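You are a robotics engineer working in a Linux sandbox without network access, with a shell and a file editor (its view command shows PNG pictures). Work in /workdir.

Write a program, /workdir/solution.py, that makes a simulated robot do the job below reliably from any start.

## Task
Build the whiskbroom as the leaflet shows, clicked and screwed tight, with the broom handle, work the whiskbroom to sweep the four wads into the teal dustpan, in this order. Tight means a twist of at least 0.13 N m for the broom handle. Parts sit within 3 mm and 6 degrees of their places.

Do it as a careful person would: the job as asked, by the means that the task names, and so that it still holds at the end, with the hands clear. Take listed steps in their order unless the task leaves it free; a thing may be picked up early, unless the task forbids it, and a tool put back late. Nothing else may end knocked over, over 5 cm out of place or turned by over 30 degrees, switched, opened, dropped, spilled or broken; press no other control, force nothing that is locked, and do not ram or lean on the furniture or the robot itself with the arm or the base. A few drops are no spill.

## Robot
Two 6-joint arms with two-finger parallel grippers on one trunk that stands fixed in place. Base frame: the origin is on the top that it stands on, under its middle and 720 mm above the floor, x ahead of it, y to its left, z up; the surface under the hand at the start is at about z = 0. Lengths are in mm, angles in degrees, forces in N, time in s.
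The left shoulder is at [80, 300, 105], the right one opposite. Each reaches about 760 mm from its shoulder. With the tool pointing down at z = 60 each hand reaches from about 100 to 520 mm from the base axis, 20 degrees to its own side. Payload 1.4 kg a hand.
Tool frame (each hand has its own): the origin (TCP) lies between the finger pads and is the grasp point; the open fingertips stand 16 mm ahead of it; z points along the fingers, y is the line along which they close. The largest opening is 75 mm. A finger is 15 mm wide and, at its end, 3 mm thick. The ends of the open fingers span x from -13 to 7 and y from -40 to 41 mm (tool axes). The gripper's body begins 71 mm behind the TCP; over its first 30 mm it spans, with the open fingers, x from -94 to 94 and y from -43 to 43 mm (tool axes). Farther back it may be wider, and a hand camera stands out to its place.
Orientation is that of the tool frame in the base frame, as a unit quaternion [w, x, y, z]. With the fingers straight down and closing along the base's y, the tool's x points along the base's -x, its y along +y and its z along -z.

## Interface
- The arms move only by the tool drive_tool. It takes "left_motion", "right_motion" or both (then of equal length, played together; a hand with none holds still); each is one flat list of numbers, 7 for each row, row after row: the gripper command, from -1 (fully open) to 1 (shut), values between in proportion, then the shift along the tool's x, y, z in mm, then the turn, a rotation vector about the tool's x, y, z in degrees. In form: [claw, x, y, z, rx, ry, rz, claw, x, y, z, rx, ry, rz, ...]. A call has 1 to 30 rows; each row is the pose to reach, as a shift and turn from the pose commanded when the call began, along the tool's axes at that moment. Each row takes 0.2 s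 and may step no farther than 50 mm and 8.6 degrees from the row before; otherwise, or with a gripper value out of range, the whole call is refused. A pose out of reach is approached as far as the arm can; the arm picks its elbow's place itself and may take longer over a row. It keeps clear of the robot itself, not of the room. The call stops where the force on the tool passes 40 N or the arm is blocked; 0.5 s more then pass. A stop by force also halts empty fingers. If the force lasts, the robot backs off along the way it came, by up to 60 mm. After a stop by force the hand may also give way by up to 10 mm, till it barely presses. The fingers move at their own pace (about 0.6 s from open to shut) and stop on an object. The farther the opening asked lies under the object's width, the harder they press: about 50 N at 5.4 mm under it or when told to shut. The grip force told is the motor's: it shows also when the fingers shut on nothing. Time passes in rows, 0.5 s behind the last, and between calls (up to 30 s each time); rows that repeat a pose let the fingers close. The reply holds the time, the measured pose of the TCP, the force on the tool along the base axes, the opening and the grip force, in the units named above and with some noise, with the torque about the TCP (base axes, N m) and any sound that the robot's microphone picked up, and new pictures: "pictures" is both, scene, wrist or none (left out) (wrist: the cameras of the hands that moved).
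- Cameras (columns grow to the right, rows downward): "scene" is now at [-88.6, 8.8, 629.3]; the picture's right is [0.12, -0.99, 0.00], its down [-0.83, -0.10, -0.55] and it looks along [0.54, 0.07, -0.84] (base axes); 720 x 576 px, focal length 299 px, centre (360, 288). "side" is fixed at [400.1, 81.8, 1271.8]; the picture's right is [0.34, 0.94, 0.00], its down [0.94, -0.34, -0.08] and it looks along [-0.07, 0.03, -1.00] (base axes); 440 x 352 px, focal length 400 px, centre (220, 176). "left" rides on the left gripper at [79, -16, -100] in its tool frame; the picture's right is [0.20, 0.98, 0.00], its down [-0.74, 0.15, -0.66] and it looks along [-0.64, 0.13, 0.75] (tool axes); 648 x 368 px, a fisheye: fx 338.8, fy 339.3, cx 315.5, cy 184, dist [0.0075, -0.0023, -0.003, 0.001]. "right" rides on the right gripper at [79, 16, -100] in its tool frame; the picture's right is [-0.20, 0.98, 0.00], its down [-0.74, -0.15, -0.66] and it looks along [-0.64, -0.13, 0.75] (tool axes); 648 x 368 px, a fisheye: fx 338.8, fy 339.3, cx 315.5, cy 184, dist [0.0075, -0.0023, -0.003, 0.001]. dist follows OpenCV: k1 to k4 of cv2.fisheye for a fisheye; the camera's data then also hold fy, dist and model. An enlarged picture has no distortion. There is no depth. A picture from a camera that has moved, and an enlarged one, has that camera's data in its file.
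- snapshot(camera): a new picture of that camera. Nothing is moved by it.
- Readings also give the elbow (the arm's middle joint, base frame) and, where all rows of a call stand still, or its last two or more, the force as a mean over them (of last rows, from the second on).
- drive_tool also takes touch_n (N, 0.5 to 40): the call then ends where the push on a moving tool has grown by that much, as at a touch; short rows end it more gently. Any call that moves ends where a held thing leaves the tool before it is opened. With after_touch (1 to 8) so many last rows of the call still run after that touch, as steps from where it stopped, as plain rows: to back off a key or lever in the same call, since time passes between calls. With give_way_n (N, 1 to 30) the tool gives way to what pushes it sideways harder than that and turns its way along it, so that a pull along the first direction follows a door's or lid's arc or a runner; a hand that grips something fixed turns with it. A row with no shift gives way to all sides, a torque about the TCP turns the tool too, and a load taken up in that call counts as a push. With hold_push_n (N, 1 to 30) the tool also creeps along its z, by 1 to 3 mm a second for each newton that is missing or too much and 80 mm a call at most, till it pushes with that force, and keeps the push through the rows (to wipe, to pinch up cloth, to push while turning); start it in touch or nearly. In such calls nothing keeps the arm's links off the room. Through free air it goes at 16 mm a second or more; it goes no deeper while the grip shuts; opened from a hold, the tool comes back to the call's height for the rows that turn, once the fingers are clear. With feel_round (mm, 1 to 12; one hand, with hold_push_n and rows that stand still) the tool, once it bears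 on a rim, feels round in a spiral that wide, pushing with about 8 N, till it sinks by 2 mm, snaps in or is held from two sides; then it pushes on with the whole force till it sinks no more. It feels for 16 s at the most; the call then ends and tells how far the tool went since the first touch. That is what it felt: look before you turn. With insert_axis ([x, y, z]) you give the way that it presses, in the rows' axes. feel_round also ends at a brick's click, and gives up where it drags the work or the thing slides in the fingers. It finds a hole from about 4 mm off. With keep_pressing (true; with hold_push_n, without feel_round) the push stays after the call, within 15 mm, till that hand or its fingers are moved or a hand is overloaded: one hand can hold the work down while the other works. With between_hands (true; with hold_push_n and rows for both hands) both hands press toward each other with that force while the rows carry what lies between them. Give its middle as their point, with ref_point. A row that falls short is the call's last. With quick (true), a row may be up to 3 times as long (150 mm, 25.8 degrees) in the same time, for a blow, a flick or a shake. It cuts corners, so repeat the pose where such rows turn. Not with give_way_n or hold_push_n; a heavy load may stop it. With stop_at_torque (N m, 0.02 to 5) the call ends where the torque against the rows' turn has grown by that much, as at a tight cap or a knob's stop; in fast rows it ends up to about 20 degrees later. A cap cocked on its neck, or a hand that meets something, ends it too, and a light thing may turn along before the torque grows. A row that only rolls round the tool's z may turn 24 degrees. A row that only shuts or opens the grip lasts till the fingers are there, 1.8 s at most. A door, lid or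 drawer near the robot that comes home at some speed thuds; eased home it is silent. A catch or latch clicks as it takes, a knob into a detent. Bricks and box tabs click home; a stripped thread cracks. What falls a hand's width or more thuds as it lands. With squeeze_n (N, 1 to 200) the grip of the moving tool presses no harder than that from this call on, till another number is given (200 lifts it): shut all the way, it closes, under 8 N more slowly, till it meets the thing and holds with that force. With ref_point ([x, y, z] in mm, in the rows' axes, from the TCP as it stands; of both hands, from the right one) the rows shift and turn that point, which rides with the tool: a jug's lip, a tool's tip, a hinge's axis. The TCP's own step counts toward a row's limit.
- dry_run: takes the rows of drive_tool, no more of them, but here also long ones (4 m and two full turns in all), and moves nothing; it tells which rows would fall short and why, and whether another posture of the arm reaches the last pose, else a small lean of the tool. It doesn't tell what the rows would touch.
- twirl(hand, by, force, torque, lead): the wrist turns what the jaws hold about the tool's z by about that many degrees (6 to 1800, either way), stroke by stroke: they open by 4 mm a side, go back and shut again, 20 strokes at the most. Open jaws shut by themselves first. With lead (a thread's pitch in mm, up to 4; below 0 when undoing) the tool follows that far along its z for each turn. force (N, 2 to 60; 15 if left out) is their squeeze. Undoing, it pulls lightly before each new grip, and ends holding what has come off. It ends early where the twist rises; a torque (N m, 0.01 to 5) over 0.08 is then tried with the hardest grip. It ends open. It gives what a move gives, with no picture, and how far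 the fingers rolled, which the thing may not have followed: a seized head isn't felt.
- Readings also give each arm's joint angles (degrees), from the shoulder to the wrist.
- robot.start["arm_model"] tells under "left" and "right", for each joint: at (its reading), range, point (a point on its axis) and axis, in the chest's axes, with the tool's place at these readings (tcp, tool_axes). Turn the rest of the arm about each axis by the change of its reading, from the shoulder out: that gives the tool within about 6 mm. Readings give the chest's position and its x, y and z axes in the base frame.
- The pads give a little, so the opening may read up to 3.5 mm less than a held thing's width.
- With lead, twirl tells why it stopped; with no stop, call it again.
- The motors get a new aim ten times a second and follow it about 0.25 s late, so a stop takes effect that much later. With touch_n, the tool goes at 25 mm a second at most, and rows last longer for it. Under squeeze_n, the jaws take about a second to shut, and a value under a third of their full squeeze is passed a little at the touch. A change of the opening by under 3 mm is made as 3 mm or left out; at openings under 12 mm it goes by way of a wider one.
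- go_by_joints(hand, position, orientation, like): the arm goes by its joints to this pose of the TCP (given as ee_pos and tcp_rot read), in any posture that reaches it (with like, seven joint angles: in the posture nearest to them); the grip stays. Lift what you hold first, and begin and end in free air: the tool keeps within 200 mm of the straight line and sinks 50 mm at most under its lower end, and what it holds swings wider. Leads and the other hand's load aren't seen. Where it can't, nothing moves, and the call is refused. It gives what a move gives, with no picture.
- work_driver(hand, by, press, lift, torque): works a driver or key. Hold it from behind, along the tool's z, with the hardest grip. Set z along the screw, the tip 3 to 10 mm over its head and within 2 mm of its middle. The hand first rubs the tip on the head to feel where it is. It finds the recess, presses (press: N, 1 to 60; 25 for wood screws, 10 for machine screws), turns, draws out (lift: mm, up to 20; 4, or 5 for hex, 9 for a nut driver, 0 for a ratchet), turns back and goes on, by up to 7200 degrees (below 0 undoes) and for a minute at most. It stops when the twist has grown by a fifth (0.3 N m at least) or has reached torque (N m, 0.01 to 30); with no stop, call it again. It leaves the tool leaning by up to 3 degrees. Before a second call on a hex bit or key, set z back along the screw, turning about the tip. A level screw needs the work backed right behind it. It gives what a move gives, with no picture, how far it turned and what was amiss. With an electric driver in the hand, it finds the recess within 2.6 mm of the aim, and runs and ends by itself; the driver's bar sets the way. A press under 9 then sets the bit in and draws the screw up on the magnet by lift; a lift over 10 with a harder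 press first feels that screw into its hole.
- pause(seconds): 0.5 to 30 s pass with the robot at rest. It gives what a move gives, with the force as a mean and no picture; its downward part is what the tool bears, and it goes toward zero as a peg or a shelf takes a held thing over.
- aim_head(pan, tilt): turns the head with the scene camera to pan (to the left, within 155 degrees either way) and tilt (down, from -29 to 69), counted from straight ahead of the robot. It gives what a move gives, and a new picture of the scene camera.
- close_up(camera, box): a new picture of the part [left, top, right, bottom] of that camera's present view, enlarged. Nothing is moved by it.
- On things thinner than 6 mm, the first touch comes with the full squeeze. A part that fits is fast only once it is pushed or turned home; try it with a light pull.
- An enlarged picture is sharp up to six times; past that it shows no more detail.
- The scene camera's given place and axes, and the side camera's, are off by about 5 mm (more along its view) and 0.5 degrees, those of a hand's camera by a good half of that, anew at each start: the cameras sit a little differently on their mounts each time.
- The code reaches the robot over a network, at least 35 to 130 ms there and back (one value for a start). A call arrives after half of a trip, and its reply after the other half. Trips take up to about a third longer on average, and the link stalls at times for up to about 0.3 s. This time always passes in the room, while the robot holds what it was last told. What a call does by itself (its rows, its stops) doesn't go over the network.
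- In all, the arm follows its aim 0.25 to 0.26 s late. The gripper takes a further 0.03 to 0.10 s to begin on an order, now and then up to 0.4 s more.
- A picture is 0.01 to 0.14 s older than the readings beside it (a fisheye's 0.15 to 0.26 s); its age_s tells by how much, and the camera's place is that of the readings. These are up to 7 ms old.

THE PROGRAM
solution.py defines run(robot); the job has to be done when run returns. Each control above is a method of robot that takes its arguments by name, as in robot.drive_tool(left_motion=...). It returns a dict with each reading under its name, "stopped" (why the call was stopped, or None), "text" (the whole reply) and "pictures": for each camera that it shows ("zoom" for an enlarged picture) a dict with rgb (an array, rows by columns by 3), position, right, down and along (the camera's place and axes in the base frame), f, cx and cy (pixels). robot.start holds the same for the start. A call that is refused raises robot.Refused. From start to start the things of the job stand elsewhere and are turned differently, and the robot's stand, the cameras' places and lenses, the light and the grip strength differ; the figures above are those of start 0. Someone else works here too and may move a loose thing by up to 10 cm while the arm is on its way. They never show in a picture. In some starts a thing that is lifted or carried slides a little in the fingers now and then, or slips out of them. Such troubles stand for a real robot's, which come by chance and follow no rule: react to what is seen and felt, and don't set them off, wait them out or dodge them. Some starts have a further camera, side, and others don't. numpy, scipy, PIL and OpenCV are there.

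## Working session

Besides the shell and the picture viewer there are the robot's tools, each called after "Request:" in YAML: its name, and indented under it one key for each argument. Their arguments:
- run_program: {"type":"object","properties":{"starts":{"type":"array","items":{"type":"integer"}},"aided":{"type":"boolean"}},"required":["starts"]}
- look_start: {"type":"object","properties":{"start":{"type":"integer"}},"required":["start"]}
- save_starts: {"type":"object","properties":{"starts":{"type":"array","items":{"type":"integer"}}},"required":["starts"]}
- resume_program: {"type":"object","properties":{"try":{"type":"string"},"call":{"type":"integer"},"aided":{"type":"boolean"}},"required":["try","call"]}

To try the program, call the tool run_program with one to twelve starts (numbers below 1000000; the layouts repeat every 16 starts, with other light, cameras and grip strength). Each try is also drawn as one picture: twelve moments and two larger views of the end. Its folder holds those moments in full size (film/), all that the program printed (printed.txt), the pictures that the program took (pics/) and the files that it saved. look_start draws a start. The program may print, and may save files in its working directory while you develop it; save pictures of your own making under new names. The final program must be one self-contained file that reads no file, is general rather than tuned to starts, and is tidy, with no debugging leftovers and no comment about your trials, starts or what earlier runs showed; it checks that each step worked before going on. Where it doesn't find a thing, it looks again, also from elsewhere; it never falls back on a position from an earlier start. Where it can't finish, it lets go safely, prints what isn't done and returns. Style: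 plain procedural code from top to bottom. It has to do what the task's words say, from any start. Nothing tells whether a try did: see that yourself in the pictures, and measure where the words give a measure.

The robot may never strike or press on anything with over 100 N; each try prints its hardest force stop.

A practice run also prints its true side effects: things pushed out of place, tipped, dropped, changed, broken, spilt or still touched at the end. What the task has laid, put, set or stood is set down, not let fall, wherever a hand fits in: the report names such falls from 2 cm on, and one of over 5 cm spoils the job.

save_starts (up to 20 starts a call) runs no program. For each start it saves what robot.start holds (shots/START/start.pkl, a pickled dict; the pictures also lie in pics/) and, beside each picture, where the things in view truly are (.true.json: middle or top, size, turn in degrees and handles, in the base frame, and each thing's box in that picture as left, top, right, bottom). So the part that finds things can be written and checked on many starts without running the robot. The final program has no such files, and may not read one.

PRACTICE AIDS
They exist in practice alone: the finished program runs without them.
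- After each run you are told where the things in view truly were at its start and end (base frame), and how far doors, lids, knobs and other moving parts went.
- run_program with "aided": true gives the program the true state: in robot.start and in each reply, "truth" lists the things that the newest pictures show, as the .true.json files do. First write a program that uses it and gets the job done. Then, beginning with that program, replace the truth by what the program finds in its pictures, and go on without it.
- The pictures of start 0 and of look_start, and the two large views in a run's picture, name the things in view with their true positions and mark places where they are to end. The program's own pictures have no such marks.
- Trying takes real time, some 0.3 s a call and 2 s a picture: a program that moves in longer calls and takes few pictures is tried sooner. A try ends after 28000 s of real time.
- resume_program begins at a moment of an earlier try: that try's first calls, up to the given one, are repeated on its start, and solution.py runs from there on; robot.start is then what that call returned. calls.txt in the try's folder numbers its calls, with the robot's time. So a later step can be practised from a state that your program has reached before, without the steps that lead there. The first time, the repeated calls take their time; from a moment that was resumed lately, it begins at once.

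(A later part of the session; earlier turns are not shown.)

```bash
cd /workdir; cat src/80_sweep.py src/90_run.py; cat dev/hook.py dev/e10.py
```

```text
# ---------------------------------------------------------------- sweeping
# Strokes are planned from above in the dustpan's frame, with places as complex numbers.

SWEEPING_PLACE = np.array([10, 480, 12.0])
SWEEPING_SIGHTS = {"left": ((0.35, 0, -1), (0.7, -0.5, -1), (0.5, 0.6, -1), (0.1, -0.3, -1), (0, 0.4, -1), (0.9, 0, -1)),
                   "right": ((0.2, 0.8, -1), (0.7, 0.9, -1), (-0.2, 0.8, -1), (0.3, 0.5, -1))}
WAD_RADIUS = 16
TOUCHING = 6 + WAD_RADIUS
DEEPEST = 56
TIP_HEIGHT = 4


def find_wad(name, views):
    """Note where the pictures show a wad; tells whether they do."""
    colour = PARTS[name]["colours"][0]
    world["things"].pop(name, None)
    grid = np.moveaxis(np.mgrid[-340:340:4, -260:320:4], 0, -1) + SWEEPING_PLACE[:2]
    points = np.c_[grid.reshape(-1, 2), ground_level(grid).ravel() + 15]
    some = np.flatnonzero(sum(likeness(view, colour, points) > 0 for view in views))
    votes = np.zeros(len(points))
    votes[some] = sum(evidence(view, name, colour, points[some]) for view in views) if len(some) else 0
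    votes = cv2.GaussianBlur(votes.clip(0).reshape(grid.shape[:2]), (0, 0), 2).ravel()
    if votes.max() < 0.4:
        return False
    near = (np.linalg.norm(points - points[votes.argmax()], axis=1) < 20) & (votes > 0.7 * votes.max())
    put_part(name, shift(np.average(points[near], axis=0, weights=votes[near]) - (0, 0, 15)))
    return True


def find_dustpan(views):
    if "dustpan" in world["things"]:
        pose = world["things"].pop("dustpan")["pose"]
        pose, share = refit("dustpan", views, pose)
        if share > 0.3 and colour_match("dustpan", views, pose) > 0.7:
            put_part("dustpan", pose)
            return True
    find_parts(["dustpan"], views, SWEEPING_PLACE + (60, 0, 0), 280)
    return "dustpan" in world["things"]


def survey_wads(hand):
    """Look at the sweeping place from one side after another; tells whether the dustpan and all wads were found."""
    sights = [pose_of(name)[:3, 3] + 15 * UP for name in WADS if name in world["things"]]
    if "dustpan" in world["things"]:
        sights += list(carry(pose_of("dustpan"), [(x, y, 15) for x in (20, 70, LIP) for y in (-70, 0, 70)]))
    middle = np.mean(sights + [SWEEPING_PLACE] * 5, 0)
    put_thing("dustpan's space", [block((-220, 330), (320, 720), (0, 80))])
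    views, found = [], False
    for toward in SWEEPING_SIGHTS[hand]:
        try:
            if views or not arms[hand]["watching"]:
                go_to_look(hand, middle, 260, 350, toward, slack=15, but=["dustpan", *WADS], sights=sights)
        except Trouble as trouble:
            print(trouble)
            continue
        views.append(study_from_here(hand, middle, 260))
        found = (hand == "right" or len(views) > 1) and all([find_dustpan(views)] + [find_wad(name, views) for name in WADS])
        if found:
            break
    del world["things"]["dustpan's space"]
    arms[hand]["watching"] = found and hand == "right"
    return found


def flat(points):
    return points[..., 0] + 1j * points[..., 1]


def wad_places():
    return flat(carry(inverse(pose_of("dustpan")), [pose_of(name)[:3, 3] for name in WADS]))


def work_left(places):
    """For each wad 0 if it is in the dustpan, else 1 and more the farther it is from the way in."""
    x, y = places.real, np.abs(places.imag)
    outside = (y > PAN_INSIDE - 15) & (x > CREST) | (y > PAN_INSIDE) | (x < 0)
    way = 1 + (y - 35).clip(0) / 80 + (x - 250).clip(0) / 200 + outside * (LIP + 45 - x).clip(0) / 50
    return np.where(~outside & (x < CREST - 12), 0, way)


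def random_strokes(places, count, chance):
    """Strokes that begin behind a wad; most end in the dustpan. Gives the bristles' middles and headings."""
    wad = chance.choice(places[work_left(places) > 0], count)
    home = chance.random(count) < 0.6
    gate = np.minimum(wad.real + 20, LIP + chance.uniform(5, 90, count)) + 1j * chance.normal(0, 14, count)
    first = np.where(home, np.angle(wad - gate + 40) + np.pi + chance.normal(0, 0.3, count), chance.uniform(0, 2 * np.pi, count))
    start = wad - np.exp(1j * first) * (chance.uniform(38, 60, count) + 1j * chance.uniform(-55, 55, count))
    way = chance.uniform(50, 200, count) * np.exp(1j * (first + chance.normal(0, 0.25, count)))
    middle = np.where(home, gate, start + way / 2)
    end = np.where(home, DEEPEST + 6, start + way)
    last = np.where(home, np.pi, first + chance.normal(0, 0.3, count))
    share = np.where(home, chance.uniform(0.5, 1, count), 0.5)
    spread = np.array([np.interp(np.linspace(0, 2, 33), (0, 1, 2), row) for row in np.eye(3)])
    return (np.c_[start, middle, end] @ spread, np.c_[first, first + share * (last - first), last] @ spread)


def push_wads(middles, headings, places):
    """The work that is likely to be left after each stroke; it is infinite if a wad would be landed on or jammed."""
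    wads = np.tile(places, (len(middles), 1))
    doubt, lost = np.full(wads.shape, 5.0), np.zeros(wads.shape, bool)
    turns = np.exp(1j * headings)[..., None]
    was = (wads - middles[:, :1]) / turns[:, 0]
    bad = (np.abs(was.real) < TOUCHING + 10) & (np.abs(was.imag) < BRISTLE_REACH + WAD_RADIUS + 8)
    for i in range(1, middles.shape[1]):
        now = (wads - middles[:, i, None]) / turns[:, i]
        touched = (now.real < TOUCHING) & (was.real > 0) & (np.abs(now.imag) < BRISTLE_REACH + WAD_RADIUS) & ~lost
        doubt += touched * (0.4 * np.abs(now.imag - was.imag) + 0.05 * (TOUCHING - now.real))
        lost |= touched & (np.abs(now.imag) + doubt > BRISTLE_REACH) & (work_left(wads) > 0)
        was = np.where(touched & ~lost, TOUCHING + 0.5j * (now.imag + was.imag), now)
        wads = middles[:, i, None] + was * turns[:, i]
        x, y = wads.real, np.abs(wads.imag)
        within = (x > 0) & (y < PAN_INSIDE - (WAD_RADIUS + doubt / 2) * (x > CREST))
        bad |= touched & ~within & (np.abs(x - LIP / 2 + 10) < LIP / 2 + 15) & (y < PAN_INSIDE + WAD_RADIUS + doubt / 2)
    left = (work_left(wads) + 0.3 * lost + 0.004 * doubt).sum(1)
    return np.where(bad.any(1), np.inf, left), wads


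def broom_poses(middles, headings):
    """The poses of the broom along strokes: upright, with its tips just over the table, the mat or the ramp."""
    pan = pose_of("dustpan")
    places = middles[..., None] + np.exp(1j * headings)[..., None] * (8 + 1j * np.linspace(-1, 1, 5) * (BRISTLE_REACH + 6))
    ramp = np.interp(places.real, (CREST, LIP, LIP + 25), (9.6, 2.5, 0)) * (np.abs(places.imag) < 100) * (places.real > 0)
    ground = ground_level(carry(pan, np.stack([places.real, places.imag, 0 * ramp], -1)))
    poses = np.tile(np.eye(4), middles.shape + (1, 1))
    poses[..., :3, 3] = np.stack([middles.real, middles.imag, np.maximum(ramp, ground).max(-1) + TIP_HEIGHT], -1)
    poses[..., :2, :2] = np.stack([np.stack([np.cos(headings), -np.sin(headings)], -1),
                                   np.stack([np.sin(headings), np.cos(headings)], -1)], -2)
    return pan @ poses


def plan_stroke(grip):
    """The broom's poses along the stroke that does most, for the tool at grip on the broom; None if none helps."""
    places = wad_places()
    chance = np.random.default_rng(world["searches"])
    middles, headings = random_strokes(places, 12000, chance)
    left, ends = push_wads(middles, headings, places)
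    hopeful = np.flatnonzero(left < work_left(places).sum())
    poses = broom_poses(middles[hopeful], headings[hopeful])
    ends = carry(pose_of("dustpan"), np.stack([ends.real, ends.imag, 0 * ends.real + 6], -1))[hopeful]
    room = gaps(all_solids(WADS + ["table", "dustpan"]), ends.reshape(-1, 3)).reshape(-1, len(WADS))
    crowded = ((room < WAD_RADIUS + 5) & (np.abs(flat(ends) - flat(np.array([pose_of(name)[:3, 3] for name in WADS]))) > 1)).any(1)
    reach = np.array([joint_room(rough_joints("left", poses @ twin @ grip)).min(1) for twin in world["grips"]["broom"]["twins"]])
    costs = left[hopeful] + 0.4 / reach.max(0).clip(0.1, 15) + poses[..., 2, 3].mean(1) / 30
    costs[crowded | (reach.max(0) < 3) | (poses[..., 2, 3].max(1) > 15)] = np.inf
    clearance = clearance_test("left", WADS + ["table", "mat"])
    for i in np.argsort(costs)[:150]:
        stroke = poses[i] @ world["grips"]["broom"]["twins"][reach[:, i].argmax()]
        tried = [stroke[-1], *stroke[::2], shift(0, 0, 45) @ stroke[0], shift(0, 0, 45) @ stroke[-1]]
        joints = (joints_for("left", pose @ grip) for pose in tried)
        if costs[i] < np.inf and all(step is not None and clearance(step) > 4.5 for step in joints):
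            return stroke
    return None


def sweep_once(stroke):
    """Come down behind the wads, push them along a stroke and lift the broom off them."""
    travel("left", joints_along("left", [tool_for("left", shift(0, 0, 45) @ stroke[0])])[0])
    rest("left")
    check_hold("left", [take_picture("left", carry(held_pose("left"), (0, 0, 120)), 110)])
    glide("left", tool_for("left", stroke[0]), 7)
    tools = [tool_for("left", pose) for pose in stroke]
    follow("left", [pose for a, b in zip(tools, tools[1:]) for pose in poses_between(a, b, 9)] + tools[-1:] * 2)
    back = 8 * unit(stroke[-4][:3, 3] - stroke[-1][:3, 3]) * (1, 1, 0)
    follow("left", poses_between(tools[-1], shift(back + 8 * UP) @ tools[-1], 6)
           + poses_between(shift(back + 8 * UP) @ tools[-1], shift(0, 0, 45) @ tools[-1], 10))


def stand_back():
    """Hold the broom beside the sweeping place, out of the right camera's sight."""
    clearance = clearance_test("left")
    for x, y in ((-170, 590), (-120, 640), (-60, 660)):
        for yaw in (50, 230, 25, 205, 75, 255):
            joints = joints_for("left", tool_for("left", shift(x, y, 70) @ turn_z(yaw)), 5)
            if joints is not None and clearance(joints) > world["margin"]:
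                return travel("left", joints)
    raise Trouble("no place was found to hold the broom aside")


def move_dustpan():
    """Set the dustpan down beyond the wads that are still out, with its mouth toward them."""
    wads = np.array([pose_of(name)[:3, 3] for name, left in zip(WADS, work_left(wad_places())) if left])
    others = all_solids(["dustpan", "table"] + [name for name, left in zip(WADS, work_left(wad_places())) if not left])
    points = skin(PAN, 15)
    for toward in (0, 15, -15, 30, -30, 45, 60):
        along = carry(turn_z(-toward), wads)
        for gap, aside in ((55, 0), (55, 30), (55, -30), (55, 60), (90, 0), (90, 50), (90, 100)):
            pose = turn_z(toward) @ shift(along[:, 0].max() + gap + LIP, along[:, 1].mean() + aside, 0) @ turn_z(180)
            if gaps(others, carry(pose, points)).min() > 10 and effort("left", "dustpan", station(pose)) < np.inf:
                return set_down("left", fetch("left", "dustpan", station(pose)))
    raise Trouble("no place was found for the dustpan")


def take_broom():
    """Take the broom by its handle so that the hand can work it all over the sweeping place."""
    middle = shift(*SWEEPING_PLACE[:2], 70)
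    ends = [middle @ shift(x, 0, 0) @ turn_z(yaw) @ inverse(middle) for x, yaw in ((-150, 15), (100, -15), (100, 40))]
    fetch("left", "broom", station(middle, *ends))


def faces_wads():
    """Whether the wads that are still out lie before the dustpan's mouth."""
    places = wad_places()
    return abs(np.angle(places[work_left(places) > 0].mean() - CREST, deg=True)) < 55


def sweep_with_broom():
    """Sweep stroke by stroke while the right camera watches, until no stroke is left that would help."""
    for _ in range(10):
        stroke = plan_stroke(inverse(arms["left"]["held"][1]))
        if stroke is None:
            park("right")
            stroke = plan_stroke(inverse(arms["left"]["held"][1]))
        world["stuck"] = stroke is None
        if stroke is None:
            return
        sweep_once(stroke)
        stand_back()
        if not survey_wads("right") or not work_left(wad_places()).any():
            return


def sweep_wads():
    """Sweep until a look with the empty hand shows all wads in the dustpan."""
    for _ in range(6):
        park("right")
        if "held" in arms["left"]:
            put_aside("left")
        if "broom" not in world["things"]:
            search("broom")
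            park("right")
        set_jaws("left", 75)
        if not survey_wads("left"):
            raise Trouble("the dustpan and the four wads were not all found")
        if not work_left(wad_places()).any():
            return
        if world.pop("stuck", False) or not faces_wads():
            move_dustpan()
        else:
            take_broom()
            sweep_with_broom()
    raise Trouble("not all wads went into the dustpan")


# ---------------------------------------------------------------- the job


def get_clear(hand):
    """After a trouble, note what has slipped from the fingers and take the hand out of tight places."""
    arm = arms[hand]
    rest(hand)
    arm["watching"] = False
    if "held" in arm:
        name, pose = held(hand)
        if opening(hand) < arm["gripped"] - 4:
            note_release(hand, pose)
            del world["things"][name]
            world["put on"] = None
        elif name == world["put on"]:
            release(hand, pose)
        elif length(pose[:2, 3]) < 90:
            clear = sum(JOINTS[name][:2]) + 24 if name in JOINTS else 115
            glide(hand, shift(0, 0, max(0, clear - pose[2, 3])) @ tool_now(hand), 4)
    elif arm["claw"] > 0.9 and opening(hand) > 3:
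        set_jaws(hand, opening(hand) + 20)
        glide(hand, tool_now(hand) @ shift(0, 0, -35), 6)
    if clearance_test(hand)(read_joints(hand)) < 3 and "held" not in arm:
        glide(hand, backed(tool_now(hand)), 6)


def persist(step, *arguments):
    """Try a step again after troubles; a part that gives trouble twice in one grip is put down and taken anew."""
    for attempt in range(7):
        try:
            for hand in SIDE if attempt else ():
                get_clear(hand)
                if "held" in arms[hand]:
                    arms[hand]["troubles"] += 1
                    if arms[hand]["troubles"] % 2 == 0:
                        put_aside(hand)
            return step(*arguments)
        except Trouble as trouble:
            print(trouble)
    raise Trouble("giving up after seven attempts")


def withdraw():
    """Put down whatever is still held and park both arms."""
    for hand in SIDE:
        for _ in range(2):
            try:
                get_clear(hand)
                if "held" in arms[hand]:
                    put_aside(hand)
                park(hand)
                break
            except Trouble as trouble:
                print(trouble)


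def finish_broom():
    """From here on the built parts count as one thing that stands in the jig."""
    for name in world["built"]:
        del world["things"][name]
    put_part("broom", BROOM_IN_JIG)
    world["in holder"].add("broom")
    world["built"], world["put on"] = [], None


def get_ready():
    """Calibrate both arms on the kit and find the loose parts."""
    rise()
    persist(find_kit, "left")
    persist(park, "left")
    persist(find_kit, "right")
    persist(find_loose_parts)
    for name in LOOSE:
        if name not in world["things"]:
            persist(search, name)


def run(robot):
    begin(robot)
    undone = ["fitting the " + name for name in ORDER] + ["sweeping"]
    try:
        get_ready()
        for name in ORDER:
            persist(add_part, name)
            undone.pop(0)
        finish_broom()
        persist(sweep_wads)
        undone.pop(0)
    except Trouble as trouble:
        print(trouble)
    withdraw()
    print("Not done: " + ", ".join(undone) if undone else "The broom is built and all four wads are in the dustpan.")
import pickle, time, traceback
_LOG=open('log.txt','w',buffering=1); VIEWS=[]; NCALL=[0]; TRUTH={}; SEEN=set(); FORCES=[]
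np.set_printoptions(precision=2,suppress=True,linewidth=170)
import builtins; _print=builtins.print
def log(*a): _print(f"[{NCALL[0]} t={world['reading']['t']:.0f} cpu={time.process_time():.0f}]",*a,file=_LOG)
_take=take_picture
def take_picture(*a,**k):
    v=_take(*a,**k); VIEWS.append(v); v['n']=NCALL[0]
    v['jpg']=cv2.imencode('.jpg',v['rgb'],[1,97,cv2.IMWRITE_JPEG_SAMPLING_FACTOR,cv2.IMWRITE_JPEG_SAMPLING_FACTOR_444])[1]
    if len(VIEWS)>16 and not any(VIEWS[-17] is s for s in world.get('survey',[])):
        for key in('log','rgb','tones','warmth'): VIEWS[-17].pop(key,None)
    v['things']={k:t['pose'] for k,t in world['things'].items()}; v['calibration']=arms[v['hand']]['calibration'].copy(); return v
_call=call
def call(control,**k):
    NCALL[0]+=1
    r=_call(control,**k)
    for t in r.get('truth') or []: TRUTH[t['name']+(str(round(t['centre'][0]/60))+str(round(t['centre'][1]/30)) if 'tuft' in t['name'] else '')]=t
    for key in r:
        if key not in SEEN and not SEEN.add(key) and key not in world['robot'].start and 'times; it has' not in key and 'joints allow' not in key and 'mean force' not in key and key not in('truth',): log('KEY',key,str(r[key])[:300])
    for line in r.get('text','').split('\n'):
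        if control!='close_up' and not line.startswith(('t:','left_','right_','chest','head','left ','right ','heard','stop')) and line.strip() and line[:25] not in SEEN:
            log('TEXT',line[:200])
            if 'sound' not in line and 'click' not in line: SEEN.add(line[:25])
    if control=='drive_tool':
        for h in SIDE:
            if h+'_motion' in k: FORCES.append((h,NCALL[0],arms[h]['aim'].copy(),k[h+'_motion'][-7:],read_joints(h),r[h+'_force'],r[h+'_moment'],r.get('stopped')))
    if r.get('heard'): log('HEARD',r['heard'])
    if r.get('stopped'): log('STOP',r['stopped'][:110],[read_joints(h).round() for h in SIDE if h+'_motion' in k])
    return r
def dump():
    out=[{k:x for k,x in v.items() if k not in('log','rgb','tones','warmth')} for v in VIEWS]
    pickle.dump({'views':out,'forces':FORCES,'truth':TRUTH,'last':{k:v for k,v in world['reading'].items() if k!='pictures'},'arms':arms,'world':{k:v for k,v in world.items() if k not in('robot','reading','grips','survey')},'start':{k:v for k,v in world['robot'].start.items() if k!='pictures'}},open('data.pkl','wb'))
DONE=[]
def checkpoint(name):
    DONE.append(name); call('pause',seconds=0.5)
    pickle.dump((NCALL[0],DONE,arms,{k:v for k,v in world.items() if k not in('robot','reading','grips','survey')},TRUTH),open(f'ck_{name.replace(" ","")}.pkl','wb')); log('CHECKPOINT',name)
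def todo(name): return name not in DONE
def run(robot):
    if RESUME:
        import base64,zlib
        NCALL[0],done,a,w,t=pickle.loads(zlib.decompress(base64.b64decode(RESUME))); DONE.extend(done); arms.update(a); world.update(w); TRUTH.update(t)
        for h in SIDE: arms[h].setdefault('troubles',0); arms[h].setdefault('lag',np.zeros(6)); arms[h].setdefault('pull',np.zeros(6))
        world.setdefault('put on',None); world.setdefault('last seen',{}); world.setdefault('searches',0); world.setdefault('in holder',set())
        world.update(heard='',robot=robot,reading=robot.start,grips=all_grips())
    try: experiment(robot)
    except Exception: log(traceback.format_exc()); _print('ERROR')
    dump()
def true_at(name):
    b=TRUTH['bristle bar']; return carry(inverse(shift(*b['centre'][:2],0)@turn_z(b['yaw']+90)),TRUTH[name]['centre'])

def traced(f,show=lambda r:r):
    def g(*a,**k):
        r=f(*a,**k); log(f.__name__,*[x for x in a if isinstance(x,str)],show(r)); return r
    g.__name__=f.__name__
    return g
def tf(T): return 'h%.0f l%.0f %s'%(heading(T[:3,2]),angle_between(T[:3,2],-UP),'lo' if T[2,0]<0 else 'hi')
plan_move=traced(plan_move,lambda r:(tf(r[0]),r[1],r[2][:3,3].round(),r[3]))
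best_pose=traced(best_pose,lambda r:(r[0][:3,3].round(1),'tilt',round(angle_between(r[0][:3,2],UP)),'yaw',round(heading(r[0][:3,0])),round(r[1],2)))
_ch=check_hold
def check_hold(hand,views):
    a=held_pose(hand); r=_ch(hand,views)
    for v in views: v['held']=held(hand)
    log('check_hold',change_between(a,held_pose(hand)).round(1),'at',held_pose(hand)[:3,3].round(1),'share %.2f'%r,[round(float(v.get('share',-1)),2) for v in views]); return r
_st=settle
def settle(hand,start,goal,point,within,**k):
    n=NCALL[0]; r=_st(hand,start,goal,point,within,**k); log('settle',NCALL[0]-n,(carry(tool_now(hand),point)-carry(goal,point)).round(1),change_between(goal,tool_now(hand))[3:].round(1)); return r
take=traced(take,lambda r:[opening(h) for h in SIDE])
def F(h): return np.array(world['reading'][h+'_force'])
def M(h): return np.array(world['reading'][h+'_moment'])
def text(): return world['reading']['text']

def tr(name):
    t=TRUTH[name]; return true_at(name).round(1),'yaw',t['yaw']-TRUTH['bristle bar']['yaw'],'tilt',t['tilt'],'bar',TRUTH['bristle bar']['centre'],TRUTH['bristle bar']['tilt']

def print(*a): log('PRINT',*a)
FULL={'shoulder':'broom shoulder','sleeve':'grip sleeve','collar':'broom collar','cap':'hanging cap','handle':'broom handle'}
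height_seen=traced(height_seen,lambda r:(r if r is None else round(r,1),M('right')[2]))
search=traced(search,lambda r:'')
set_down=traced(set_down,lambda r:'')
BAR0=[None]
def true_at(name):
    if BAR0[0] is None:
        b=TRUTH.setdefault('bar0',TRUTH['bristle bar']); BAR0[0]=shift(*b['centre'][:2],0)@turn_z(b['yaw']+90)
    return carry(inverse(BAR0[0]),TRUTH[name]['centre'])
def show_wads(r):
    out=[]
    for n in WADS+['dustpan']:
        k='teal dustpan' if n=='dustpan' else n.replace('amber','orange').replace(' ',' tissue ')
        if k in TRUTH and n in world['things']: out.append((true_at(k)-pose_of(n)[:3,3])[:2].round())
    return r,out,(wad_places().round(),work_left(wad_places()),pose_of('dustpan')[:2,3].round(),round(heading(pose_of('dustpan')[:3,0]))) if r else ''
survey_wads=traced(survey_wads,show_wads)
plan_stroke=traced(plan_stroke,lambda S:S if S is None else [(p[:3,3].round(),round(heading(p[:3,0]))) for p in S[::16]])
move_dustpan=traced(move_dustpan); put_aside=traced(put_aside); get_clear=traced(get_clear); push=traced(push)
_tb=take_broom
def take_broom():
    _tb(); checkpoint('broom')
def experiment(robot):
    try:
        if todo('ready'):
            begin(robot); get_ready(); checkpoint('ready')
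        if 'bristle bar' in TRUTH: true_at('bristle bar')
        for name in ORDER:
            if todo(name):
                persist(add_part,name)
                if name in FULL and FULL[name] in TRUTH: log('TRUTH',name,tr(FULL[name]))
                checkpoint(name)
        if world['built']: finish_broom()
        persist(sweep_wads); log('ALL DONE')
    except Trouble as trouble:
        log('GAVE UP',trouble)
    withdraw()
```

```bash
cd /workdir; cat src/40_see.py src/45_parts.py
```

```text
# ---------------------------------------------------------------- pictures

# Spaces that the arms keep out of until they have been looked at.
UNSEEN = ("parts' space", "leaflet's space", "dustpan's space", "cloth's space", "edge's space", "work space")


def call(control, **arguments):
    """Use one of the robot's controls and keep its readings."""
    try:
        reply = getattr(world["robot"], control)(**arguments)
    except world["robot"].Refused as refusal:
        raise Trouble(f"the robot refused: {refusal}") from None
    if "left_ee_pos" in reply:
        world["reading"] = reply
    world["heard"] += str(reply.get("heard", ""))
    return reply


def hand_solids(hand):
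    """The solids of an arm with its gripper and of what it holds, by name."""
    poses = true_links(hand, read_joints(hand))
    solids = {hand: placed_planes(gripper_shape(opening(hand)), tool_now(hand))
              + placed_planes([UPPER_ARM], poses[1]) + placed_planes([FOREARM], poses[2])}
    if "held" in arms[hand]:
        name, in_tool = arms[hand]["held"]
        solids[name] = placed_planes(PARTS[name]["shape"], tool_now(hand) @ in_tool)
    return solids


def take_picture(hand, target=None, radius=0.0):
    """An enlarged picture by a hand's camera of a ball round the target, or a wide one."""
    arm = arms[hand]
    state = arm_state(hand)
    tool = tool_in_state(hand, state, arm["calibration"])
    camera = tool @ camera_mount(hand, arm["calibration"])
    window = [60, 0, 570, 200]
    if target is not None:
        focal, centre, (height, width) = arm["lens"]
        seen = carry(inverse(camera), target)
        off_axis = math.atan2(length(seen[:2]), seen[2])
        u, v = unit(seen[:2]) * off_axis * focal + centre
        half = np.clip(math.atan2(radius, length(seen)) * focal + max(0, 8 - v), 40, 300)
        u, v = np.clip(u, half, width - half), np.clip(v, 8, height - 8)
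        tall = min(half, v, height - v)
        window = [int(round(x)) for x in (u - half, v - tall, u + half, v + tall)]
    shot = call("close_up", camera=hand, box=window)["pictures"]["zoom"]
    view = {"hand": hand, "state": state, "camera": camera, "opening": opening(hand), "rgb": shot["rgb"],
            "f": shot["f"], "centre": np.array([shot["cx"], shot["cy"]]),
            "size": np.array(shot["rgb"].shape[1::-1])}
    view["log"] = np.log(cv2.GaussianBlur(shot["rgb"].astype(np.float32), (0, 0), 0.8) + 20)
    view["hands"] = {**hand_solids("left"), **hand_solids("right")}
    return view


def project(view, points, camera=None):
    seen = carry(inverse(view["camera"] if camera is None else camera), points)
    return seen[..., :2] / np.maximum(seen[..., 2:], 1e-3) * view["f"] + view["centre"]


def rays_through(view, pixels):
    return unit(np.c_[(pixels - view["centre"]) / view["f"], np.ones(len(pixels))] @ view["camera"][:3, :3].T)


def in_picture(view, pixels, border=0):
    return ((pixels > border) & (pixels < view["size"] - border)).all(-1)


def sample(image, pixels):
    """The image's values at pixels given in an array of any shape."""
    flat = pixels.reshape(-1, 2) - 0.5
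    grid = np.zeros((len(flat) // 1000 + 1, 1000, 2), np.float32)
    grid.reshape(-1, 2)[:len(flat)] = flat
    values = cv2.remap(image, grid[..., 0], grid[..., 1], cv2.INTER_LINEAR, borderMode=cv2.BORDER_REPLICATE)
    return values.reshape((-1,) + image.shape[2:])[:len(flat)].reshape(pixels.shape[:-1] + image.shape[2:])


def own_gripper(view):
    """The solids of the gripper that carries the view's camera."""
    mount = camera_mount(view["hand"], arms[view["hand"]]["calibration"])
    return placed_planes(gripper_shape(view["opening"]), view["camera"] @ inverse(mount))


def tones(view):
    """The logarithms of red over green, green over blue and brightness, all against the grey mat."""
    if "tones" not in view:
        smooth = np.log(cv2.GaussianBlur(view["rgb"].astype(np.float32), (0, 0), 1.0) + 4) - arms[view["hand"]]["grey"]
        view["tones"] = (smooth @ np.array([[1, 0, 1 / 3], [-1, 1, 1 / 3], [0, -1, 1 / 3]])).astype(np.float32)
    return view["tones"]


def edge_profiles(view, lines, screens, reach, thin, bristly):
    """How strong an edge, or a thin bright line, is up to reach pixels to both sides of lines in space.

    Bristles are striped, so the lines that are marked as bristly go by the brown on their left.
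    Gives the points on the lines that can be seen, their pixels, the directions across the
    lines, the steps along these directions and the strength at each step.
    """
    eye = view["camera"][:3, 3]
    spans = lines[:, 1] - lines[:, 0]
    in_pixels = (np.linalg.norm(np.cross(spans, unit(lines.mean(1) - eye)), axis=1) * view["f"]
                 / np.linalg.norm(lines.mean(1) - eye, axis=1))
    counts = np.clip(in_pixels / 14, 1, 80).astype(int)
    which = np.repeat(np.arange(len(lines)), counts)
    part = np.concatenate([(np.arange(n) + 0.5) / n for n in counts])
    points = lines[which, 0] + spans[which] * part[:, None]
    pixels = project(view, points)
    keep = in_picture(view, pixels, 8) & (in_pixels[which] > 1.5)
    keep[keep] = ~hidden(screens, eye, points[keep])
    which, points, pixels = which[keep], points[keep], pixels[keep]
    along = unit(project(view, points + 0.5 * unit(spans[which])) - pixels)
    across = along[:, ::-1] * (1, -1)
    wide = 1 + int(thin and view["f"] > 600) + int(thin and view["f"] > 1200)
    steps = np.arange(-reach - 3 * wide, reach + 3.01 * wide, 0.5)
    strip = along * np.minimum(7, 0.35 * in_pixels[which])[:, None]
    spots = (pixels[:, None, None] + across[:, None, None] * steps[:, None, None]
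             + strip[:, None, None] * np.linspace(-1, 1, 9)[:, None])
    profile = sample(view["log"], spots).mean(2)
    middle = np.arange(6 * wide, len(steps) - 6 * wide)
    if thin:
        grey = profile.mean(2)
        strength = grey[:, middle] - np.maximum(grey[:, middle - 5 * wide], grey[:, middle + 5 * wide])
    else:
        strength = np.linalg.norm(profile[:, middle + 2] - profile[:, middle - 2], axis=2)
    if np.any(bristly):
        some = bristly[which]
        brown = sample(tones(view), spots[some])[..., :2].sum(3).clip(0.1, 0.85).mean(2)
        strength[some] = (0.25 * strength[some] + brown[:, middle + 2] - brown[:, middle - 2]).clip(0)
    return points, pixels, across, steps[middle], strength


def find_edges(view, lines, screens, reach, thin=False, together=False, bristly=False):
    """Find the edges that belong to lines in space; together, they must agree on one shift in the picture.

    Gives for each find the point on its line, the pixel found and the direction of the
    search, and the number of places that were tried.
    """
    points, pixels, across, steps, strength = edge_profiles(view, lines, screens, reach, thin, bristly)
    rows = np.arange(len(points))
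    favour = 1 - 0.4 * (steps / reach) ** 2
    if together and len(points):
        blur = max(1.0, reach / 12)
        votes = cv2.GaussianBlur(cv2.dilate(np.minimum(strength, 0.2), np.ones((1, int(2 * blur) | 1))), (0, 1), 2 * blur)
        shifts = np.mgrid[-1:1:41j, -1:1:41j].reshape(2, -1).T * reach
        shifts = shifts[np.linalg.norm(shifts, axis=1) < reach - 0.5]
        totals = votes[rows, ((shifts @ across.T + reach) * 2).astype(int)].sum(1)
        moved = across @ shifts[(totals * (1 - 0.15 * (shifts ** 2).sum(1) / reach ** 2)).argmax()]
        favour = 1 - 0.6 * ((steps - moved[:, None]) / (3 * blur)) ** 2
    best = np.clip((strength * favour).argmax(1), 1, len(steps) - 2)
    before, peak, after = (strength[rows, best + i] for i in (-1, 0, 1))
    found = steps[best] + 0.5 * np.clip(0.5 * (before - after) / np.minimum(before - 2 * peak + after, -1e-9), -1, 1)
    good = (peak >= before) & (peak >= after) & ((0.012 < peak) & (peak < 0.15) if thin else peak > 0.06)
    return points[good], (pixels + across * found[:, None])[good], across[good], len(points)


def robust_fit(misfit, size, scale, prior):
    """Gauss-Newton from zero with Cauchy weights: the solution, its misfit and its information."""
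    x = np.zeros(size)
    for _ in range(4):
        error, held = misfit(x), prior(x)
        slopes = np.array([(misfit(x + d) - error) / 0.01 for d in np.eye(size) * 0.01]).T
        stiff = np.array([(prior(x + d) - held) / 0.01 for d in np.eye(size) * 0.01]).T
        weighted = slopes.T / (1 + (error / scale) ** 2)
        information = weighted @ slopes
        x = x - np.linalg.solve(information + stiff.T @ stiff, weighted @ error + stiff.T @ held)
    return x, misfit(x), information


# ---------------------------------------------------------------- finding the kit

def warmth(view):
    """How much redder than blue each pixel is than the grey gripper, and whether it is free of the gripper."""
    smooth = cv2.GaussianBlur(view["rgb"].astype(np.float32), (0, 0), 1.5) + 4
    warm = np.log(smooth[..., 0] / smooth[..., 2])
    pixels = np.mgrid[4:view["size"][0]:8, 4:view["size"][1]:8].T.astype(float)
    eye = view["camera"][:3, 3]
    covered = hidden(own_gripper(view), eye, eye + 400 * rays_through(view, pixels.reshape(-1, 2)))
    free = cv2.resize((~covered).reshape(pixels.shape[:2]).astype(np.float32), tuple(view["size"]))
    return np.dstack([warm - np.median(warm[free < 0.1]), free])


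def colour_costs(view, changes):
    """How badly the colours of the kit and the table fit the picture if its camera is nudged in these ways."""
    bodies = ([(MAT, 0.0), (box(190, 400, -10, 0, x=-110), 0.65), (BAR[0], 1.1)]
              + [(body, 0.7) for body in POSTS + HOLDER_BLOCKS]
              + [(box(6, 10, HOLDER_TOP, 84, x, y), 0.9) for x, y in HOLDERS]
              + [(box(9, 12, 84, 106, x, y), 0.0) for x, y in HOLDERS])
    if "warmth" not in view:
        view["warmth"] = warmth(view)
    eye, axes = view["camera"][:3, 3], view["camera"][:3, :3]
    rays = rays_through(view, np.mgrid[-60:view["size"][0] + 60:6, -60:view["size"][1] + 60:6].T.reshape(-1, 2))
    depth, which = np.full(len(rays), 800.0), np.full(len(rays), -1)
    for i, (body, _) in enumerate(bodies):
        enter, leave = ray_span(body["planes"], eye, rays)
        nearer = (enter < leave) & (enter > 0) & (enter < depth)
        depth[nearer], which[nearer] = enter[nearer], i
    keep = np.random.default_rng(0).random(len(rays)) < np.select([which > 1, which >= 0], [0.4, 0.1], 0)
    points, expected = (rays * depth[:, None])[keep], np.array([colour for _, colour in bodies])[which[keep]]
    costs = []
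    for batch in np.array_split(changes, len(changes) // 200 + 1):
        seen = (points - batch[:, None, :3]) @ np.array([turn(change[3:])[:3, :3] @ axes for change in batch])
        pixels = seen[..., :2] / np.maximum(seen[..., 2:], 1) * view["f"] + view["centre"]
        values = sample(view["warmth"], pixels)
        weight = values[..., 1] * in_picture(view, pixels)
        costs.append(((weight * np.minimum(np.abs(values[..., 0] - expected), 0.4)).sum(1) + 12) / (weight.sum(1) + 40))
    return np.concatenate(costs)


def rough_fix(view, doubt):
    """Bring the view's camera near its true pose by colours; doubt is the covariance of its error."""
    chance = np.random.default_rng(0)
    for count in (3000, 1000, 600, 400, 400, 400):
        changes = chance.multivariate_normal(np.zeros(6), doubt, count)
        best = changes[np.argsort(colour_costs(view, changes))[:24]]
        view["camera"] = nudged(view["camera"], best[:8].mean(0))
        doubt = 1.3 * np.cov(best.T) + 0.05 * doubt


def fine_fix(view, reaches, doubt):
    """Fit the view's camera pose to the lines of the mat and the bar.

    doubt is how far the pose may be off beforehand. Gives the share of the expected
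    lines that were found, and the information that the picture holds about the pose.
    """
    expected = view["camera"]
    stiffness = 1 / np.repeat(doubt, 3)
    bar_shows = "bar" in world["built"] and "shoulder" not in world["built"]
    edges = np.vstack([MAT_LINES, BAR_LINES]) if bar_shows else MAT_LINES
    for reach in reaches:
        screens = all_solids(UNSEEN) + own_gripper(view)
        finds = [find_edges(view, GRID_LINES, screens, reach, thin=True), find_edges(view, edges, screens, reach)]
        points, pixels, across = (np.vstack([find[i] for find in finds]) for i in range(3))
        if len(points) < 20:
            view["camera"] = expected
            return 0.0, None
        camera = view["camera"]
        change, error, information = robust_fit(
            lambda x: ((project(view, points, nudged(camera, x)) - pixels) * across).sum(1), 6, reach / 4,
            lambda x: stiffness * change_between(expected, nudged(camera, x)))
        view["camera"] = nudged(camera, change)
    return (np.abs(error) < reach / 3).sum() / (finds[0][3] + finds[1][3]), information


def fix_on_kit(view):
    """Calibrate the view's arm further by this picture; tells whether the kit was found in it."""
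    hand = view["hand"]
    known = len(arms[hand]["fixes"])
    expected, doubt = expected_camera(hand, view["state"])
    view["camera"] = expected
    if max(np.diag(doubt) / np.repeat([2.5, 0.5], 3) ** 2) > 1:
        rough_fix(view, 1.5 * doubt)
    share, information = fine_fix(view, (12, 9, 6, 4, 3, 2) if known < 4 else (8, 5, 3, 2), (8, 2))
    if not known and share > 0.3:
        squares = np.array([(x, y, 0, 0, 0, 0) for x in (-50, 0, 50) for y in (-100, -50, 0, 50, 100)])
        view["camera"] = nudged(view["camera"], squares[colour_costs(view, squares).argmin()])
        share, information = fine_fix(view, (6, 4, 3, 2), (8, 2))
    view["share"] = share
    if share > 0.5:
        spread = np.linalg.inv(information + 1e-4 * np.eye(6)) + np.diag(np.repeat([0.35, 0.08], 3) ** 2)
        surprise = change_between(expected, view["camera"])
        if surprise @ np.linalg.solve(doubt + spread, surprise) < 70:
            arms[hand]["fixes"].append((view["state"], view["camera"], np.linalg.cholesky(np.linalg.inv(spread)).T))
            recalibrate(hand)
            return True
    view["camera"] = expected
    return False


# ---------------------------------------------------------------- finding parts

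# Bounds on the three tones of each colour.
COLOURS = {"teal": ((-3, -0.35, -2.5), (-0.28, 0.12, 1)),
           "orange": ((0.25, 0.49, -1.3), (0.52, 1.0, 0.8)),
           "brown": ((0.24, 0.48, -1.8), (0.6, 1.1, 0.25)),
           "black": ((-0.25, -0.25, -4), (0.3, 0.32, -0.62)),
           "slate": ((-0.14, -0.14, -1.8), (0.16, 0.18, -0.18)),
           "white": ((-0.08, -0.09, 0.12), (0.15, 0.16, 2)),
           "amber": ((0.37, 0.5, -1.3), (0.72, 1.1, 0.9)),
           "red": ((0.66, -0.2, -1.6), (1.6, 0.32, 0.9)),
           "purple": ((0.1, -1.0, -1.6), (0.6, -0.28, 0.9)),
           "green": ((-1.1, 0.24, -1.6), (-0.3, 0.9, 0.9))}
WARM = {"orange", "brown", "amber"}
GROUND = ("table", "mat", "room", "leaflet")


def learn_grey(hand, views):
    """Note how the mat looks to the hand's camera."""
    points = np.mgrid[-200:20:10, -120:120:10, MAT_TOP:MAT_TOP + 1].reshape(3, -1).T
    samples = [np.zeros((0, 3))]
    for view in views:
        pixels = project(view, points)
        seen = in_picture(view, pixels) & ~hidden(all_solids(UNSEEN) + own_gripper(view), view["camera"][:3, 3], points)
        samples.append(sample(view["rgb"], pixels[seen]))
    arms[hand]["grey"] = np.log(np.median(np.vstack(samples), 0) + 4)


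def likeness(view, colour, points):
    """From -1 to 1, how much the picture has this colour where it shows the points; 0 outside it."""
    pixels = project(view, points)
    low, high = COLOURS[colour]
    seen = sample(tones(view), pixels)
    return np.clip((np.minimum(seen - low, high - seen) / (0.05, 0.07, 0.2)).min(-1), -1, 1) * in_picture(view, pixels)


def screens_in(view, but):
    """The solids of all things and of both hands, by name."""
    solids = {name: thing["planes"] for name, thing in world["things"].items() if name not in UNSEEN}
    return {name: planes for name, planes in {**solids, **view["hands"]}.items() if name not in but}


def evidence(view, name, colour, points):
    """How much the picture speaks for a part at the points, given that known things may be in the way."""
    values = likeness(view, colour, points)
    eye = view["camera"][:3, 3]
    beyond = eye + unit(points - eye) * (np.linalg.norm(points - eye, axis=1)[:, None] + 400)
    for other, planes in screens_in(view, GROUND + (name,)).items():
        alike = (WARM if colour in WARM else {colour}) & set(
            PARTS[other]["colours"] if other in PARTS else ["black", "slate"] * (other in SIDE))
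        doubtful = np.flatnonzero(values != 0 if alike else values < 0)
        values[doubtful[hidden(planes, eye, beyond[doubtful])]] = 0
    return values


def ground_level(points):
    """The height of the table, the mat or a holder under points."""
    flat = np.asarray(points)[..., :2]
    tops = [(body["corners"].min(0), body["corners"].max(0)) for body in [MAT] + HOLDER_BLOCKS]
    return np.max([high[2] * ((flat > low[:2]) & (flat < high[:2])).all(-1) for low, high in tops], 0)


def middle_of(name, pose):
    return carry(pose, PARTS[name]["centre"])


def likely_places(name, views, centre, radius):
    """A few places on the table or the mat round a centre where the pictures agree on the part's colour."""
    part = PARTS[name]
    grid = np.moveaxis(np.mgrid[-radius:radius:6, -radius:radius:6], 0, -1) + np.asarray(centre[:2], float)
    flat = grid.reshape(-1, 2)
    votes = np.zeros(len(flat))
    for height in {round(carry(rest, part["centre"])[2] / 8) * 8 for rest in part["rests"]}:
        points = np.c_[flat, ground_level(flat) + height]
        some = np.flatnonzero(sum(likeness(view, part["colours"][0], points) > 0 for view in views) >= min(2, len(views)))
        some = some[gaps(all_solids(UNSEEN + (name, "table", "mat")), points[some]) > 0]
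        votes[some] = np.maximum(votes[some], sum(evidence(view, name, part["colours"][0], points[some]) for view in views))
    votes = cv2.GaussianBlur(votes.reshape(grid.shape[:2]), (0, 0), part["radius"] / 20).ravel()
    places = []
    least = max(0.2, votes.max() / 4)
    while len(places) < 4 and votes.max() > least:
        places.append(flat[votes.argmax()])
        votes[np.linalg.norm(flat - places[-1], axis=1) < max(20, part["radius"] / 2)] = 0
    return places


def patches(name, views, centre):
    """Small pictures of the evidence for a part round a place, all to the same scale."""
    part = PARTS[name]
    out = []
    for view in views:
        eye = view["camera"][:3, 3]
        far = length(centre - eye)
        patch = {"camera": frame(eye, centre - eye, view["camera"][:3, 0]), "centre": np.array([40.0, 40.0]),
                 "f": 40 * far / (1.3 * part["radius"] + 10)}
        points = eye + far * rays_through(patch, np.mgrid[0:80, 0:80].T.reshape(-1, 2))
        maps = {colour: evidence(view, name, colour, points).reshape(80, 80) for colour in set(part["colours"])}
        patch["maps"] = np.array([np.zeros((80, 80))] + [maps[colour] for colour in part["colours"]])
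        if max(values.max() for values in maps.values()) > 0:
            out.append(patch)
    return out


def silhouette(name, patch, pose):
    """Which of the part's solids, counted from 1, each pixel of a patch shows."""
    labels = np.zeros((80, 80), np.uint8)
    for i, body in enumerate(PARTS[name]["shape"]):
        corners = np.clip(project(patch, carry(pose, body["corners"])), -999, 999) * 16
        cv2.fillConvexPoly(labels, cv2.convexHull(corners.astype(np.int32)), i + 1, shift=4)
    return labels


def colour_score(name, small, pose):
    return sum(np.take_along_axis(patch["maps"], silhouette(name, patch, pose)[None], 0).sum() for patch in small)


def colour_match(name, views, pose):
    """From 0 to 1, how well the part's outline at a pose matches the blots of its colour."""
    match, either = 0.0, 30.0
    for patch in patches(name, views, middle_of(name, pose)):
        labels = silhouette(name, patch, pose)
        inside = np.take_along_axis(patch["maps"], labels[None], 0)
        around = patch["maps"].max(0)[(cv2.dilate(labels, np.ones((9, 9))) > 0) & (labels == 0)]
        match, either = match + inside.clip(0).sum(), either + np.abs(inside).sum() + around.sum()
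    return match / either


def climb(name, small, pose, axes):
    """Shift and turn a pose along some of the six axes for as long as the colours fit better."""
    part = PARTS[name]
    best = colour_score(name, small, pose)
    for step in (0.24, 0.12, 0.06, 0.03, 0.015):
        better = True
        while better:
            better = False
            for change in np.vstack([np.eye(6)[axes], -np.eye(6)[axes]]) * np.repeat([part["radius"], 80], 3) * step:
                trial = nudged(pose @ shift(part["centre"]), change) @ shift(-part["centre"])
                score = colour_score(name, small, trial)
                if score > best + 0.5:
                    pose, best, better = trial, score, True
    return best, pose


def ring_lines(eye):
    """The inner and the outer outline of the cap's ring as seen from an eye in the cap's frame."""
    core = carry(RING, circle(6, 0))
    across = 1.75 * unit(np.cross(np.roll(core, 1, 0) - np.roll(core, -1, 0), eye - core))
    return np.vstack([outline(core + across), outline(core - across)])


def visible_lines(name, pose, eye):
    """The outline and the sharp edges that a part at a pose turns toward the eye, and which of them bound bristles."""
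    eye = carry(inverse(pose), eye)
    lines, bristly = [PARTS[name]["lines"]], [False]
    for body, colour in zip(PARTS[name]["shape"], PARTS[name]["colours"]):
        edges = body["edges"]
        facing = ((eye - edges[:, :1]) * body["faces"]).sum(2) > 0
        sharp = (body["faces"][:, 0] * body["faces"][:, 1]).sum(1) < 0.65
        if colour == "brown":
            edges = edges[(facing[:, 0] != facing[:, 1]) & (np.abs(edges[:, 0, 2] - edges[:, 1, 2]) > 20)]
            leftward = np.cross(eye - edges[:, 0], edges[:, 1] - edges[:, 0])
            inside_left = (leftward * (body["corners"].mean(0) - edges[:, 0])).sum(1) > 0
            lines.append(np.where(inside_left[:, None, None], edges, edges[:, ::-1]))
        else:
            lines.append(ring_lines(eye) if "ring" in body else edges[(facing[:, 0] != facing[:, 1]) | (facing[:, 0] & sharp)])
        bristly.append(colour == "brown")
    return carry(pose, np.vstack(lines)), np.repeat(bristly, [len(some) for some in lines])


def fit_edges(views, poses, about, doubt, reach, close=0.5):
    """Move parts, given as poses by name, together until their edges lie on those in the pictures.

    doubt is how far they may be off along and round the axes of the pose about, and reach
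    how far to search. Gives the motion and the share of the expected edges that were found that close.
    """
    def motion(change):
        return about @ nudged(np.eye(4), change) @ inverse(about)

    change = np.zeros(6)
    scales = [view["f"] / length(about[:3, 3] - view["camera"][:3, 3]) for view in views]
    for span in (reach, reach / 2, 2.4 * close, 1.4 * close):
        moved = {name: motion(change) @ pose for name, pose in poses.items()}
        own = [placed_planes([body], pose)[0] for name, pose in moved.items() for body in PARTS[name]["shape"] if "ring" not in body]
        finds = []
        for view, scale in zip(views, scales):
            lines, bristly = map(np.concatenate, zip(*(visible_lines(*part, view["camera"][:3, 3]) for part in moved.items())))
            screens = own + sum(screens_in(view, poses).values(), [])
            finds.append(find_edges(view, lines, screens, max(2.0, span * scale), together=span > 2.4 * close, bristly=bristly))
        count = sum(len(find[0]) for find in finds)
        if count < 8:
            return np.eye(4), 0.0
        back, noise = inverse(motion(change)), 0.3 * math.sqrt(1 + count / 20)

        def misfit(x):
            return np.concatenate([((project(view, carry(motion(change + x) @ back, points)) - pixels) * across).sum(1)
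                                   / scale / noise for view, scale, (points, pixels, across, _) in zip(views, scales, finds)])

        step, error, _ = robust_fit(misfit, 6, span / 2.5 / noise, lambda x: (change + x) / doubt)
        change = change + step
    return motion(change), (np.abs(error) * noise < close).sum() / sum(find[3] for find in finds)


def refit(name, views, pose):
    """Fit a resting part to its edges; one that stands nearly upright is taken to stand straight."""
    centre, radius = PARTS[name]["centre"], PARTS[name]["radius"]
    close = max(0.5, radius / 110)
    motion, share = fit_edges(views, {name: pose}, shift(carry(pose, centre)), np.array([9, 9, 4, 6, 6, 12.0]), 6 * close, close)
    pose = motion @ pose
    if angle_between(pose[:3, 2], UP) < max(80 / radius, 2.5):
        pose = frame(carry(pose, centre), UP, pose[:3, 0]) @ shift(-centre)
        pose[2, 3] *= name != "dustpan"
        doubt = np.array([3, 3, 0.1 if name == "dustpan" else 2, 0.1, 0.1, 8])
        motion, share = fit_edges(views, {name: pose}, shift(carry(pose, centre)), doubt, 3 * close, close)
        pose = motion @ pose
    return pose, share


def height_over_ground(name, pose):
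    corners = carry(pose, np.vstack([body["corners"] for body in PARTS[name]["shape"]]))
    return (corners[:, 2] - ground_level(corners)).min()


def best_pose(name, views, place, guesses=()):
    """The pose of a part that rests near a place, however it is turned, and how well that fits from 0 to 1."""
    part = PARTS[name]
    foot = np.r_[place[:2], ground_level(place)]
    small = patches(name, views, carry(guesses[0] if guesses else shift(foot) @ part["rests"][-1], part["centre"]))
    starts = [*guesses]
    for rest in part["rests"]:
        seeds = [shift(foot) @ turn_z(yaw) @ rest for yaw in range(0, 360, 20)]
        seeds.sort(key=lambda seed: -colour_score(name, small, seed))
        trials = sorted((climb(name, small, seed, [0, 1, 5]) for seed in seeds[:4]), key=lambda trial: -trial[0])
        starts += [start for _, pose in trials[:2] for start in (pose, climb(name, small, pose, list(range(6)))[1])]
    most = max([1] + [colour_score(name, small, start) for start in starts])

    def judged(start):
        pose, share = refit(name, views, start)
        floating = np.clip((abs(height_over_ground(name, pose)) - 2) / 25, 0, 0.4)
        if any(length(middle_of(name, pose) - middle_of(name, guess)) < 3 for guess in guesses):
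            floating = 0
        return share - floating + colour_score(name, small, pose) / most, share - floating, pose

    results = sorted(map(judged, starts), key=lambda result: -result[0])
    if name == "cap":
        results += [judged(pose @ turn_z(spin)) for _, _, pose in results[:2] for spin in range(0, 180, 15)]
    _, share, pose = max(results, key=lambda result: result[0])
    sunk = -height_over_ground(name, pose)
    return shift(0, 0, sunk * (0 < sunk < 4)) @ pose, (share + colour_match(name, views, pose)) / 2


def find_parts(names, views, centre, radius):
    """Note where the pictures show these parts; of parts with one colour, the best fits are taken first."""
    for name in names:
        world["things"].pop(name, None)
    for colour in COLOURS:
        results = []
        for name in [name for name in names if PARTS[name]["colours"][0] == colour]:
            tried = []
            for place in likely_places(name, views, centre, radius):
                if all(length(place - other) > PARTS[name]["radius"] for other in tried):
                    pose, fit = best_pose(name, views, place)
                    results.append((fit, name, pose))
                    tried += [middle_of(name, pose)[:2]] * int(fit > 0.6)
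        taken = {}
        for fit, name, pose in sorted(results, key=lambda result: -result[0]):
            if fit > 0.45 and name not in taken and all(length(middle_of(name, pose) - other) > 15 for other in taken.values()):
                taken[name] = middle_of(name, pose)
                put_part(name, pose)


def find_leaflet(views):
    """Find the leaflet, which leans back behind the jig, by its white margin against the table."""
    along = np.arange(-200, 201, 25)
    paper = [(0.72 * z, y, z) for z in (3, 15) for y in along] + [(0.72 * z, y, z) for z in (20, 35, 50) for y in (-205, 205)]
    beside = [(x, y, 0) for x in (-3, -18) for y in along] + [(0.72 * z, y, z) for z in (20, 35, 50) for y in (-216, 216)]
    signs = np.repeat([1, -1], [len(paper), len(beside)])
    chance = np.random.default_rng(0)
    mean, spread = np.array([100, -200, 0.0]), np.array([35, 50, 4.0])
    for count in (3000, 500, 300, 300):
        trials = mean + spread * chance.normal(size=(count, 3))
        points = np.array([carry(shift(x, y, 0) @ turn_z(yaw), paper + beside) for x, y, yaw in trials])
        scores = sum(likeness(view, "white", points).clip(0) @ signs for view in views)
        best = trials[np.argsort(-scores)[:12]]
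        mean, spread = best.mean(0), 1.5 * best.std(0) + (0.5, 2, 0.2)
    if scores.max() > 40:
        put_thing("leaflet", LEAFLET, shift(*mean[:2], 0) @ turn_z(mean[2]))
        world["things"].pop("leaflet's space", None)
```

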